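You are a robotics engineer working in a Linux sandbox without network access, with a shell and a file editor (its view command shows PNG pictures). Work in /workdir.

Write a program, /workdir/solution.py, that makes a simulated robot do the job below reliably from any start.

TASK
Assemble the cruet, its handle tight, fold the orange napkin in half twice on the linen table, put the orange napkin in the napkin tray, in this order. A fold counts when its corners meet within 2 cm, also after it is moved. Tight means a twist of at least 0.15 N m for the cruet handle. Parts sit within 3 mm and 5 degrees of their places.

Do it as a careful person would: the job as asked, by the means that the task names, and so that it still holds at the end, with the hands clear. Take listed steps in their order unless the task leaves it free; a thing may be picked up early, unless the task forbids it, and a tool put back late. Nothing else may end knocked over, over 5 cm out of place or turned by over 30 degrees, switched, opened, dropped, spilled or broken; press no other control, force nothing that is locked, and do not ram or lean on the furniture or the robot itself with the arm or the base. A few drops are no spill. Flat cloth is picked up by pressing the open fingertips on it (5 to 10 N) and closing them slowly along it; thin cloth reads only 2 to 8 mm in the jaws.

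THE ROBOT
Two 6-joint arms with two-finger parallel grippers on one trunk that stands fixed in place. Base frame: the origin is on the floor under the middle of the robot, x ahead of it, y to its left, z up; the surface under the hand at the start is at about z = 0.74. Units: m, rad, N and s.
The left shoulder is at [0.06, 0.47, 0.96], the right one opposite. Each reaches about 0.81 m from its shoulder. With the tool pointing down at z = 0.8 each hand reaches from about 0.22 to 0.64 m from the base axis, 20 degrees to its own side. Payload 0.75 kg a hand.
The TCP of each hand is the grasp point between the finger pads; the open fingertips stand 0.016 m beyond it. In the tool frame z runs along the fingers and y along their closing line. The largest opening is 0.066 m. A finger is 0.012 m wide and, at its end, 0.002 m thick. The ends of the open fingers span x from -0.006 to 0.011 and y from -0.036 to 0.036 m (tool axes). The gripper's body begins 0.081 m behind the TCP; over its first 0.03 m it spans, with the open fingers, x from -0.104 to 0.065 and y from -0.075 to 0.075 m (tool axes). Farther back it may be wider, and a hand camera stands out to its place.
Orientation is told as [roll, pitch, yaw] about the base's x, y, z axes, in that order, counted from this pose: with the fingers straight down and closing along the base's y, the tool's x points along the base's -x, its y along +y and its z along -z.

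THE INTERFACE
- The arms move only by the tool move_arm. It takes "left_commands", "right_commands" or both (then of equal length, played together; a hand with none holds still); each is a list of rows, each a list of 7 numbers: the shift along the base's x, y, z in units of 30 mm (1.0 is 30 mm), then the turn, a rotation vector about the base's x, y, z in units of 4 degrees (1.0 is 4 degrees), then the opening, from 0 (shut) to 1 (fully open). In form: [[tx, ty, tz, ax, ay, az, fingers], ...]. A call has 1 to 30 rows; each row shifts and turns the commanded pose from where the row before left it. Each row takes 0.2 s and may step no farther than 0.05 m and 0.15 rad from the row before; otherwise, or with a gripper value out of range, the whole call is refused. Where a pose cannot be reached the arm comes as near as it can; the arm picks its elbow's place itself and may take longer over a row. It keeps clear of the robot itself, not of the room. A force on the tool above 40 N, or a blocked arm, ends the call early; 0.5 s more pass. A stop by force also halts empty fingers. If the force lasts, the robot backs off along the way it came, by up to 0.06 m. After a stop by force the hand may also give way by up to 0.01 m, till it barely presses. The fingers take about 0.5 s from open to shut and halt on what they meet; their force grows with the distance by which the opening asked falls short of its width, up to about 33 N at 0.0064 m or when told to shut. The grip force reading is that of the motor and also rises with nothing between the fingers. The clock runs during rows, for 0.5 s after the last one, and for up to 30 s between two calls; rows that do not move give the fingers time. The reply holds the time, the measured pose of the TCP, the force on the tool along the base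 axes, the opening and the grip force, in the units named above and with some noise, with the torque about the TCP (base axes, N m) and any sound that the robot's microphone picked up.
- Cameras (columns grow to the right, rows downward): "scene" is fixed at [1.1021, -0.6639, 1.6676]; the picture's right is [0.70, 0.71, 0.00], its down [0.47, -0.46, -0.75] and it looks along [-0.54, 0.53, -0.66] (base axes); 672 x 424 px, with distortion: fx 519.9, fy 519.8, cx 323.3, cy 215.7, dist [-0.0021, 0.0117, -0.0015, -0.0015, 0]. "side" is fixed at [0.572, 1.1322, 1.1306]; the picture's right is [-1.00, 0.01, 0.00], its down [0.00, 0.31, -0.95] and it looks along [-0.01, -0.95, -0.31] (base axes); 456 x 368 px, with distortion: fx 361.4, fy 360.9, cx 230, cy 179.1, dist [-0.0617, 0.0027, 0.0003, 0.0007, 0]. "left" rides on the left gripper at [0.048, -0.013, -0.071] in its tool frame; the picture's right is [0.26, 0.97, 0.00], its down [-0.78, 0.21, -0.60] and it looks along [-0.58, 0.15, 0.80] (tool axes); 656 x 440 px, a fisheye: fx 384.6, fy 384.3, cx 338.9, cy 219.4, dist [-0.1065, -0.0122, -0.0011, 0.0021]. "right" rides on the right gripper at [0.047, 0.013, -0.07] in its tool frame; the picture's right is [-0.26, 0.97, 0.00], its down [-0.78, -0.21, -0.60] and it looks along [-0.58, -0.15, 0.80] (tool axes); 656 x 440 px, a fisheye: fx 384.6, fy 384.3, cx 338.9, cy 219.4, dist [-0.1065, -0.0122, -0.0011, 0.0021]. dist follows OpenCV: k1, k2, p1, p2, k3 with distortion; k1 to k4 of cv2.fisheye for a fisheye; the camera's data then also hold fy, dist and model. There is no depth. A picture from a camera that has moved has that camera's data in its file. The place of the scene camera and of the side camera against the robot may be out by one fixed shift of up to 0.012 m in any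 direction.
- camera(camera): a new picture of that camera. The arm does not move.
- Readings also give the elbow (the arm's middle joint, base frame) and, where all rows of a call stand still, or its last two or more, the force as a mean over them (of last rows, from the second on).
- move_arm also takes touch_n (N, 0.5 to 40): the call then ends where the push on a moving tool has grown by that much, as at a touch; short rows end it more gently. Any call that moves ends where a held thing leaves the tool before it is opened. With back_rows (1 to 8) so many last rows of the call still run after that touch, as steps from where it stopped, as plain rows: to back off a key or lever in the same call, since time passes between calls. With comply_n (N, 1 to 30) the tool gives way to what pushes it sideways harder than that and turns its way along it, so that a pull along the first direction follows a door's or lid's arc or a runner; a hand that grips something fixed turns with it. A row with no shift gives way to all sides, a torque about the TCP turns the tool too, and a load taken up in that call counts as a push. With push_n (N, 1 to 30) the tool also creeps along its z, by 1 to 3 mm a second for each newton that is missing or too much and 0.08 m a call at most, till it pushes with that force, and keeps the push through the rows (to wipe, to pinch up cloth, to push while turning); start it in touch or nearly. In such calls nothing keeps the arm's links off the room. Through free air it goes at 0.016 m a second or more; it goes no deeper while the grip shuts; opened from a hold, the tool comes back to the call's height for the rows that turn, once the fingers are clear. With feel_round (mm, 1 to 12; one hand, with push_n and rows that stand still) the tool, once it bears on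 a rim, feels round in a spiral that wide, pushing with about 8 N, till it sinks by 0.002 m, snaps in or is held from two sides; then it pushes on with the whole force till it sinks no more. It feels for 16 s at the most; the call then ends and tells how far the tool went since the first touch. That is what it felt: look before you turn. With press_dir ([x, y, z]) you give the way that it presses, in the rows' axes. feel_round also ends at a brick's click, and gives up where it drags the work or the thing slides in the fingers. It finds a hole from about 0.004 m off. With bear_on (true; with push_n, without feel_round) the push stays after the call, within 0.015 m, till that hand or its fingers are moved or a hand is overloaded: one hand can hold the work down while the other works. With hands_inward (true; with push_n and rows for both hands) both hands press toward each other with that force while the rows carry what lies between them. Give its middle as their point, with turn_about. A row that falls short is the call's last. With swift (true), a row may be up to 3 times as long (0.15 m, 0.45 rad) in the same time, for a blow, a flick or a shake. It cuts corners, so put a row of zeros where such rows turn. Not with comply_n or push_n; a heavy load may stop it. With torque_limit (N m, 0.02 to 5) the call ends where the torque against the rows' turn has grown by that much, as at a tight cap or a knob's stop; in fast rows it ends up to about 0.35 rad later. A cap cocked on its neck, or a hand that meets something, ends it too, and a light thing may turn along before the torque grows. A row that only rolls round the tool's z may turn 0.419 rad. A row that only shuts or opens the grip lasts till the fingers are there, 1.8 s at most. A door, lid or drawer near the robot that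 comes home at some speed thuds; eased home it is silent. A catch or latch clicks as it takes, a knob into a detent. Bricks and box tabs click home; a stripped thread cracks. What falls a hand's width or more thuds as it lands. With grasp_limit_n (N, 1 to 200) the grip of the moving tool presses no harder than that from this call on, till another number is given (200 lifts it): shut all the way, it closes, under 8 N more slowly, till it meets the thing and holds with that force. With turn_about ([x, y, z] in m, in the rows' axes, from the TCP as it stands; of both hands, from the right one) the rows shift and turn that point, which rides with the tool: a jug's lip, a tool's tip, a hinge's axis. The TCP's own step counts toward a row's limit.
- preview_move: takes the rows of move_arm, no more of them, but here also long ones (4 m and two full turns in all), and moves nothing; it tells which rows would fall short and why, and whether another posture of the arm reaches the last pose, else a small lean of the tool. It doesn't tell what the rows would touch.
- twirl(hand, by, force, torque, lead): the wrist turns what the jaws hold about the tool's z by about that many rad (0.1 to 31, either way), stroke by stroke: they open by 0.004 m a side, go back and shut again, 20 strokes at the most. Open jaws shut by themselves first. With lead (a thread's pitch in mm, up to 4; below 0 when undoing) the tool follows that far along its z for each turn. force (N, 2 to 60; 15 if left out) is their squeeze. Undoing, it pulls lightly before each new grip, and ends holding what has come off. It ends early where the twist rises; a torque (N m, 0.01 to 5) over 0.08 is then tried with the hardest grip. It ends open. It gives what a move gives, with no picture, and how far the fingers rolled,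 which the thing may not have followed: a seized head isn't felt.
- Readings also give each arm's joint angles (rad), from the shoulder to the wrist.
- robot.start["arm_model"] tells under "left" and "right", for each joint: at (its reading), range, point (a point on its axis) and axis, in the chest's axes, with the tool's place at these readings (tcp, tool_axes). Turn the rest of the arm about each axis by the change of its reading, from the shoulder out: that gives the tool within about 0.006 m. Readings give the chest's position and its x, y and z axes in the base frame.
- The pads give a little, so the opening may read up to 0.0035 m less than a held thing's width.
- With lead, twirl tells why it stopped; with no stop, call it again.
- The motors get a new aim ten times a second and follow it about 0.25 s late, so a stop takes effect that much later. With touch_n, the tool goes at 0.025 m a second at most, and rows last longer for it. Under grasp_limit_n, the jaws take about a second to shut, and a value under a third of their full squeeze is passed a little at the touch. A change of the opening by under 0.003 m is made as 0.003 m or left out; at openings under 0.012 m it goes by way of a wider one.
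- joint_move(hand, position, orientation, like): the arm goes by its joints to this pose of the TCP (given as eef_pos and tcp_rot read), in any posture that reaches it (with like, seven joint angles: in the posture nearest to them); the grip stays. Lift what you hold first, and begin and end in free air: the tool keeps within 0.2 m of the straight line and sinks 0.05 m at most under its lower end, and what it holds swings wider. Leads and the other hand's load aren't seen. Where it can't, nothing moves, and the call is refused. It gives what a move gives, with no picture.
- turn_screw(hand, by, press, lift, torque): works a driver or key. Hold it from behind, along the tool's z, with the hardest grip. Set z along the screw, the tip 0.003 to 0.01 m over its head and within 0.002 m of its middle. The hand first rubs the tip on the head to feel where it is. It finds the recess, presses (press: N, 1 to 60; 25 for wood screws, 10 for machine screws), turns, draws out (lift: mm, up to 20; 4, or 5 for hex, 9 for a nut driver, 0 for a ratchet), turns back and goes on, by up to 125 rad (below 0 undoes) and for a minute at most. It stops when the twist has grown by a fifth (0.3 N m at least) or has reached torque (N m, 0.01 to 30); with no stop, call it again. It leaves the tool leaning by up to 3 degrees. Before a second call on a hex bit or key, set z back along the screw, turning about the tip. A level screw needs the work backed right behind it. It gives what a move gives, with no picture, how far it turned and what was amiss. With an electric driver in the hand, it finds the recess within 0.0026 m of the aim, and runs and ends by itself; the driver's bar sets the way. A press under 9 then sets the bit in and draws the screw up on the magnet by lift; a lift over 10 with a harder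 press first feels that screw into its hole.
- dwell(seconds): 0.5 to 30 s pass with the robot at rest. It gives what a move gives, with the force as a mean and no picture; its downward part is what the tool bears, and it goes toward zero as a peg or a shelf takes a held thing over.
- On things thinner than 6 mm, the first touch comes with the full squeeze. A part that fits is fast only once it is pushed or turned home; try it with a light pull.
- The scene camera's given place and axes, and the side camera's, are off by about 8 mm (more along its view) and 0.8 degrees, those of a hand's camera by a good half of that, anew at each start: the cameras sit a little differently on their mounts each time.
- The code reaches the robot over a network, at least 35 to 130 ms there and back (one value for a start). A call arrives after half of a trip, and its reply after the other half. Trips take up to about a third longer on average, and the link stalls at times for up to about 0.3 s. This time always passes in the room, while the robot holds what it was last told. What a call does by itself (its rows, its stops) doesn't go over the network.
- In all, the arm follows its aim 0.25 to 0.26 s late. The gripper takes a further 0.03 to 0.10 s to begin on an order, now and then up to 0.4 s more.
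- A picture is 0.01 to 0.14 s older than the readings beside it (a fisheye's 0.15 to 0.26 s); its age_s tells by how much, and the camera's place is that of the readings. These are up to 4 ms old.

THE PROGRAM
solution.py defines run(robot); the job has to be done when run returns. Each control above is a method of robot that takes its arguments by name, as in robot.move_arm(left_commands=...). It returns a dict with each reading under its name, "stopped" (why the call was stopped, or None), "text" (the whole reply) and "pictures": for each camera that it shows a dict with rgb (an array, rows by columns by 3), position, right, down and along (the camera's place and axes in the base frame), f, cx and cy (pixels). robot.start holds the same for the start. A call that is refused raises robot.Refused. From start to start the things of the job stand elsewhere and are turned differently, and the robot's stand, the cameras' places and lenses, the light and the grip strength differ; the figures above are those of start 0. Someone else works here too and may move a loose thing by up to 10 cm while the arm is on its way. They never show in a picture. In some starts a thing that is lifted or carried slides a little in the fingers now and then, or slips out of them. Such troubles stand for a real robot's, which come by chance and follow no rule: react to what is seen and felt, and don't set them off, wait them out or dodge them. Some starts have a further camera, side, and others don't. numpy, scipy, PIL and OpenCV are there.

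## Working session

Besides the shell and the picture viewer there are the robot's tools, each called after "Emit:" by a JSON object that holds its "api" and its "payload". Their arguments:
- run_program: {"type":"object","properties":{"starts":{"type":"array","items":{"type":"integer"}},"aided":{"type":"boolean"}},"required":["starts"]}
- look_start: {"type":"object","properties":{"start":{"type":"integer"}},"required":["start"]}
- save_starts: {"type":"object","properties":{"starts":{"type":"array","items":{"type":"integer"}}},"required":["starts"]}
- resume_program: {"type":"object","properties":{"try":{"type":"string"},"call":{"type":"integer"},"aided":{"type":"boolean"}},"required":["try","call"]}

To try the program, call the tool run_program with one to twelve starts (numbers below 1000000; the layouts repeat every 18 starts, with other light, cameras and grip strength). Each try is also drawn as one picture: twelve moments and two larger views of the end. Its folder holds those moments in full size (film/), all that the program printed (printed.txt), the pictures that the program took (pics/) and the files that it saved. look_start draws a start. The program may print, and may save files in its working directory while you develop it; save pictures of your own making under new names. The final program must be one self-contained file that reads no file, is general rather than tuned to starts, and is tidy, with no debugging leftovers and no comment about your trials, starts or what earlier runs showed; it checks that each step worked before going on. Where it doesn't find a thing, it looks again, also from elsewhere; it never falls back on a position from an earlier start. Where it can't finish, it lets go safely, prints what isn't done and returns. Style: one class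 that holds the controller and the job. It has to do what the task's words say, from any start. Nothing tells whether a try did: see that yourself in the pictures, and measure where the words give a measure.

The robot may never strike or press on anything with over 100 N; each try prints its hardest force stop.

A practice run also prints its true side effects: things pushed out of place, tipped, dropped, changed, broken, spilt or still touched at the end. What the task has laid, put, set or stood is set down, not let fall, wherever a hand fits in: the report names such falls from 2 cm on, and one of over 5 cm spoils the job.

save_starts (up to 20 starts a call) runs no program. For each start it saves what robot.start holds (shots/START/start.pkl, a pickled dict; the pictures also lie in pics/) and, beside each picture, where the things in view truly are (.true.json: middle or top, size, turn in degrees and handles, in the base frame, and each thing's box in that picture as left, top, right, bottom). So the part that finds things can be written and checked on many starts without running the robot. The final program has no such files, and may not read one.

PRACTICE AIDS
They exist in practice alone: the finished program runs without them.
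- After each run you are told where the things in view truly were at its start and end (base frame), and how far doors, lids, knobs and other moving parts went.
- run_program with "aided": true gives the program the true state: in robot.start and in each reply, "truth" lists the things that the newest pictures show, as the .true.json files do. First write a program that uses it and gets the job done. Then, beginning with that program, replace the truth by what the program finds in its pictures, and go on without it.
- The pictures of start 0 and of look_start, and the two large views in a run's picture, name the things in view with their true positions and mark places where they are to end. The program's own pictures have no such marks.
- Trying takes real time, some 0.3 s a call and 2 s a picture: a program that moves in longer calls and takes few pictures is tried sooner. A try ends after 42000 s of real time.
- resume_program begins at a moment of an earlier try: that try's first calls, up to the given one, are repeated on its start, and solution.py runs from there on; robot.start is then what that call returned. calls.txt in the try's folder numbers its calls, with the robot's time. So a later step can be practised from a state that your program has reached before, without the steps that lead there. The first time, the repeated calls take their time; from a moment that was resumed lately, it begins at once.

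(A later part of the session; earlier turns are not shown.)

```bash
cd /workdir && sed -n 318,440p src/20_geom.py; sed -n 1,18p src/30_control.py; cat src/60_napkin_see.py src/45_survey.py
```

```text
def cloth_votes(view, grid):
    """For each point of a grid: 1 where the view shows orange cloth, -1 where it shows wood, else 0."""
    pixels = project(view, grid)
    rgb = sample(cv2.GaussianBlur(view.rgb, (0, 0), 0.8), pixels)
    hue, saturation, value = hsv(rgb)
    exposure = rgb[..., 0] / max(222.0, np.percentile(view.rgb[..., 0], 99.5))
    limit = np.minimum(np.interp(exposure, [0.3, 0.55, 0.9, 0.96, 1.0], [20, 22.5, 27, 29.5, 35]), parting_hue(view))
    glaring = (rgb[..., 0] > 248) & (rgb[..., 0] - rgb[..., 1] > 59)
    limit += 8 * glaring
    cloth = (hue > 3) & (hue < limit) & (saturation > 0.42) & (value > 0.2)
    wood = (hue >= limit) & (hue < 70) & (value > 0.2)
    return (cloth.astype(np.float32) - wood) * (sample(view.free, pixels) > 0.99)


def largest_patch(mask):
    """The largest connected patch of a mask, with its holes filled."""
    mask = cv2.morphologyEx(mask.astype(np.uint8), cv2.MORPH_CLOSE, np.ones((3, 3)))
    mask = cv2.morphologyEx(mask, cv2.MORPH_OPEN, np.ones((3, 3)))
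    contours = cv2.findContours(mask, cv2.RETR_EXTERNAL, cv2.CHAIN_APPROX_NONE)[0]
    patch = np.zeros_like(mask)
    if contours:
        cv2.drawContours(patch, [max(contours, key=cv2.contourArea)], 0, 1, -1)
    return patch


def cloth_corner(view, near, inward, radius):
    """The cloth's corner within radius of near, where two edges leave in about the two inward directions, or None."""
    grid = level_grid(near, radius + 0.06, 0.001)
    patch = largest_patch(cloth_votes(view, grid) > 0)
    open_view = cv2.erode(sample(view.free, project(view, grid)), np.ones((7, 7)), borderValue=0) > 0.99
    rim = grid[(cv2.morphologyEx(patch, cv2.MORPH_GRADIENT, np.ones((3, 3))) > 0) & open_view][:, :2]
    close = rim[norm(rim - near[:2]) < radius]
    if len(close) < 20:
        return None
    ways = np.array(inward)[:, :2]
    corner = close[(close @ ways.sum(0)).argmin()]
    for band in (0.35, 0.15, 0.1):
        normals, levels = [], []
        for index, way in enumerate(ways):
            along, across = (rim - corner) @ way, (rim - corner) @ [-way[1], way[0]]
            edge = rim[(along > 0.004) & (along < 0.06) & (np.abs(across) < 0.002 + band * along)]
            if len(edge) < 12:
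                return None
            if np.ptp(edge @ way) > 0.025:
                line = np.linalg.svd(edge - edge.mean(0), full_matrices=False)[2][0]
                ways[index] = line * np.sign(line @ way)
            normals.append(np.array([-way[1], way[0]]))
            levels.append(normals[-1] @ edge.mean(0))
        if abs(ways[0] @ ways[1]) > 0.5:
            return None
        corner = np.linalg.solve(normals, levels)
    return at_height(corner, near[2])


def cloth_slopes(view, grid):
    """On a grid, vectors up to 1 long that point from wood into cloth where the view shows the two meet."""
    votes = cloth_votes(view, grid)
    cloth, wood = [cv2.GaussianBlur(np.float32(votes * sign > 0), (0, 0), 2) for sign in (1, -1)]
    return unit(np.stack(np.gradient(cloth - wood), -1)) * 4 * (cloth * wood)[..., None]


def fit_edges(views, frame, path, radius, swing):
    """Shift and turn a frame until a path in it has the cloth on its left and wood on its right; None if it hasn't."""
    step, best, path = 0.0015, NO_MATCH, np.array(path)
    runs = [np.linspace(start, end, int(norm(end - start) / 0.005) + 1)[1:-1] for start, end in zip(path, path[1:])]
    points = np.vstack(runs)
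    normals = np.vstack([np.tile(unit(run[1] - run[0]) @ [[0, 1], [-1, 0]], (len(run), 1)) for run in runs])
    grid = level_grid(at_height(frame.origin, CLOTH_Z), step * np.ceil((radius + norm(path).max()) / step + 2), step)
    slopes = sum(cloth_slopes(view, grid) * (0.3 / (0.1 + norm(grid - view.place)))[..., None] for view in views)
    shifts = level_grid(np.zeros(3), step * round(radius / step), step)
    for yaw in frame.yaw + np.linspace(-swing, swing, 41):
        spin = turn(UP * yaw)[:2, :2]
        cells = np.round(points @ spin.T / step).astype(int) + (len(grid) - len(shifts)) // 2
        merits = np.mean([slopes[x:x + len(shifts), y:y + len(shifts)] @ normal
                          for (x, y), normal in zip(cells, normals @ spin.T)], 0) - 0.3 * norm(shifts)
        if merits.max() > best.merit:
            best = Record(merit=merits.max(), yaw=yaw, origin=frame.origin + shifts.reshape(-1, 3)[merits.argmax()])
    return best if best.merit > 0.25 else None


def inward_ways(corners, index):
    return unit(corners[[index - 1, (index + 1) % 4]] - corners[index])


def cloth_outline(views, facing):
    """The cloth's points, area, turn and corners (near left, near right, far right, far left), or None."""
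    grid = level_grid(np.array([0.5, 0.05, CLOTH_Z]), 0.45, 0.002)
    votes = sum(cloth_votes(view, grid) / norm(grid - view.place) ** 3 for view in views)
    points = grid[largest_patch(votes > 0) > 0]
    if len(points) < 2000:
        return None
    yaw = nearest_quarter(np.radians(cv2.minAreaRect(np.float32(points[:, :2] * 1000))[2]), facing)
    diagonals = np.array([[-1, 1, 0], [-1, -1, 0], [1, -1, 0], [1, 1, 0]]) @ turn(UP * yaw).T
    return Record(points=points, area=len(points) * 0.002 ** 2, yaw=yaw, corners=points[(points @ diagonals.T).argmax(0)],
                  size=np.ptp(points @ turn(UP * yaw), axis=0)[:2])


def nearest_quarter(yaw, facing):
    """Of a square's four directions, the one nearest to facing."""
    return facing + (yaw - facing + np.pi / 4) % (np.pi / 2) - np.pi / 4


def square_rim(views, near):
    """The napkin tray's middle and turn, found by the top and foot of its four sides within 0.17 m of near, or None."""
    step, best = 0.002, NO_MATCH
    half = round(RIM / 2 / step)
    for yaw in np.radians(np.arange(45, 135, 2)):
        grid = level_grid(np.zeros(3), RIM / 2 + 0.17, step) @ turn(UP * yaw).T + near
        levels = [(view, project(view, grid - depth * UP)) for view in views for depth in (0, 0.026)]
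        lights = [np.log(sample(view.image, pixels).sum(-1) + 30) for view, pixels in levels]
        shown = [sample(view.free, pixels) > 0.99 for view, pixels in levels]
        sides = []
        for axis, window in enumerate(((2 * half - 20, 3), (3, 2 * half - 20))):
            edges = sum(np.minimum(np.abs(np.gradient(light, axis=axis)) / 0.04, 1) * seen
                        for light, seen in zip(lights, shown)) / np.maximum(sum(shown), 1)
            sides += [np.roll(cv2.blur(edges, window), shift, axis) for shift in (-half, half)]
        merits = (np.prod(sides, 0).clip(0) ** 0.25)[half:-half, half:-half]
        if merits.max() > best.merit:
            best = Record(merit=merits.max(), yaw=yaw, origin=grid[half:-half, half:-half].reshape(-1, 3)[merits.argmax()])
    return best if best.merit > 0.3 else None


class Job:
    """The controller of both arms and the steps of the job."""

    def __init__(self, robot):
        self.robot = robot
        self.reading = robot.start
        self.arms = {hand: self.arm_record(hand) for hand in HANDS}
        self.stand = None             # pose of the cruet stand
        self.places = {}              # foot of each part where it was last seen
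        self.handled = set()          # the parts that have been in the hand
        self.seated = set()           # the parts that are on the stand
        self.sightings = []           # views with the pixels of landmarks in them
        self.marks = {}               # where each landmark lies
        self.scene_error = np.zeros(6)
        self.held = None              # pose of the part in the right hand, in the tool frame
        self.napkin = None            # its outline where it was last seen
        self.taken = {}               # the pose in which each hand last shut on the napkin
        self.span = 0.0               # between the fingertips that hold the napkin's hem
    # ---- Seeing the napkin and its tray ----

    def stand_back(self, ahead=0.3, aside=0.24):
        self.move({hand: self.tips_at(hand, np.array([ahead, aside * SIDE[hand], TABLE_Z + 0.23]),
                                      pointing_down(-0.9 * SIDE[hand])) for hand in HANDS}, step=0.04)
        for hand in HANDS:
            self.reset_aim(hand)

    def overviews(self):
        """Pictures of the table from all cameras, with the hands somewhere else each time."""
        for spot in ((0.3, 0.24), (0.26, 0.4), (0.4, 0.45)):
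            self.stand_back(*spot)
            yield [self.look(camera) for camera in ("scene", *HANDS)]

    def find_napkin(self, shape):
        """The outline of the napkin, which has to lie flat in that shape."""
        for views in self.overviews():
            for self.napkin in (cloth_outline(views, shape.yaw), cloth_outline(views[:1], shape.yaw)):
                if self.napkin and np.abs(self.napkin.size - shape.size - 0.008).max() < 0.036:
                    return self.napkin
        raise Unfinished(f"the napkin is not seen to lie {shape.name}")

    def check_unmoved(self, hands):
        """Before the fingers come down on the napkin, see that it still lies where it was found."""
        points = self.napkin.points[None, ::5]
        votes = sum(cloth_votes(view, points) / norm(points - view.place) for view in map(self.look, ("scene", *hands)))
        if np.mean(votes < 0) * self.napkin.size.min() > 0.035:
            raise Missed("the napkin has been moved")

    def check_lifted(self, hand, start, end):
        """See that no layer has stayed on the table along a line from which the napkin was raised."""
        if np.mean(cloth_votes(self.look(hand), np.linspace(start, end, 20)[None]) > 0) > 0.4:
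            raise Missed("a layer of the napkin has stayed on the table")

    def find_tray(self):
        """The middle of the napkin tray's rim and the way across it that leads to the left."""
        for spot, yaw in (((0.45, 0.3), 0.0), ((0.45, 0.3), -1.57), ((0.45, 0.45), 0.0), ((0.6, 0.3), 0.0)):
            self.move({"left": viewpoint(at_height(spot, TABLE_Z), 0.25, yaw, 0.13)}, step=0.04)
            tray = square_rim([self.look("scene"), self.look("left")], at_height(spot, RIM_Z))
            if tray:
                return tray
        raise Unfinished("the napkin tray is not to be seen")

    def find_stand(self, spread):
        """Look for the cruet stand from where the right hand is, then from above the right half of the table."""
        for spot in (None, (0.42, -0.35), (0.3, -0.25), (0.3, -0.5), (0.55, -0.45), (0.52, -0.2)):
            if spot:
                self.move({"right": (at_height(spot, TABLE_Z + 0.27), FINGERS_DOWN)}, step=0.04)
            view = self.look("right")
            fit = self.search_stand(view, view.place + 0.13 * bearing(heading(view.axes[:, 2])), spread)
            if fit.support > 0.6:
                return fit
        raise Unfinished("the cruet stand is not to be seen")

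    def sight_marks(self, camera, stand, corners):
        """Take a picture and note the napkin's corners and the stand's rings in it."""
        view, marks = self.look(camera), {}
        for index, corner in enumerate(corners):
            corner = cloth_corner(view, corner, inward_ways(corners, index), 0.07)
            if corner is not None:
                marks[index] = corner
        if norm(view.place - stand) < 0.33:
            fit = self.search_stand(view, stand, ROUGH)
            if fit.support > 0.6 and fit.count > 250:
                for name in POTS:
                    ray = fit.place + fit.axes @ at_height(PARTS[name].seat, RING_Z) - view.place
                    marks[name] = view.place + ray * (TRAY_Z + RING_Z - view.place[2]) / ray[2]
        self.note_marks(view, marks)

    def survey(self):
        """Look at the stand and the napkin from several sides, to learn where the hands and cameras truly are."""
        for hand in HANDS:
            self.reset_aim(hand)
        uncalibrated = set(HANDS)
        for _ in range(3):
            self.sightings, self.marks = [], {}
            stand, corners = self.find_stand(ROUGH).place, (cloth_outline([self.look("scene")], 0.0) or self.find_napkin(SPREAD)).corners
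            near, left, right = (corners[0] + corners[1]) / 2, (corners[0] + corners[3]) / 2, corners[1:3].mean(0)
            self.sight_marks("scene", stand, corners)
            for stations in (((near, 0.23, 0.0, 0.02), (stand, 0.14, 0.0, 0.05)),
                             ((corners[0], 0.12, -0.8, 0.05), (stand, 0.14, -1.2, 0.05)),
                             ((left, 0.23, -1.57, 0.04), (stand, 0.14, 1.2, 0.05)),
                             ((corners[3], 0.12, -0.8, 0.08), (right, 0.23, 1.57, 0.04)),
                             ((left, 0.2, 0.0, 0.17), (corners[1], 0.16, 0.8, 0.05)),
                             ((corners[0], 0.25, -0.8, 0.02), (stand, 0.22, 0.2, 0.15))):
                self.move({hand: viewpoint(*station) for hand, station in zip(HANDS, stations)}, step=0.04)
                uncalibrated = {hand for hand in sorted(uncalibrated) if self.calibrate_camera(hand) < 0.85}
                for hand in HANDS:
                    self.sight_marks(hand, stand, corners)
            if self.calibrate_arms() > 0.9 and all(name in self.marks for name in POTS):
                return
        raise Unfinished("the cameras' views do not agree")
```

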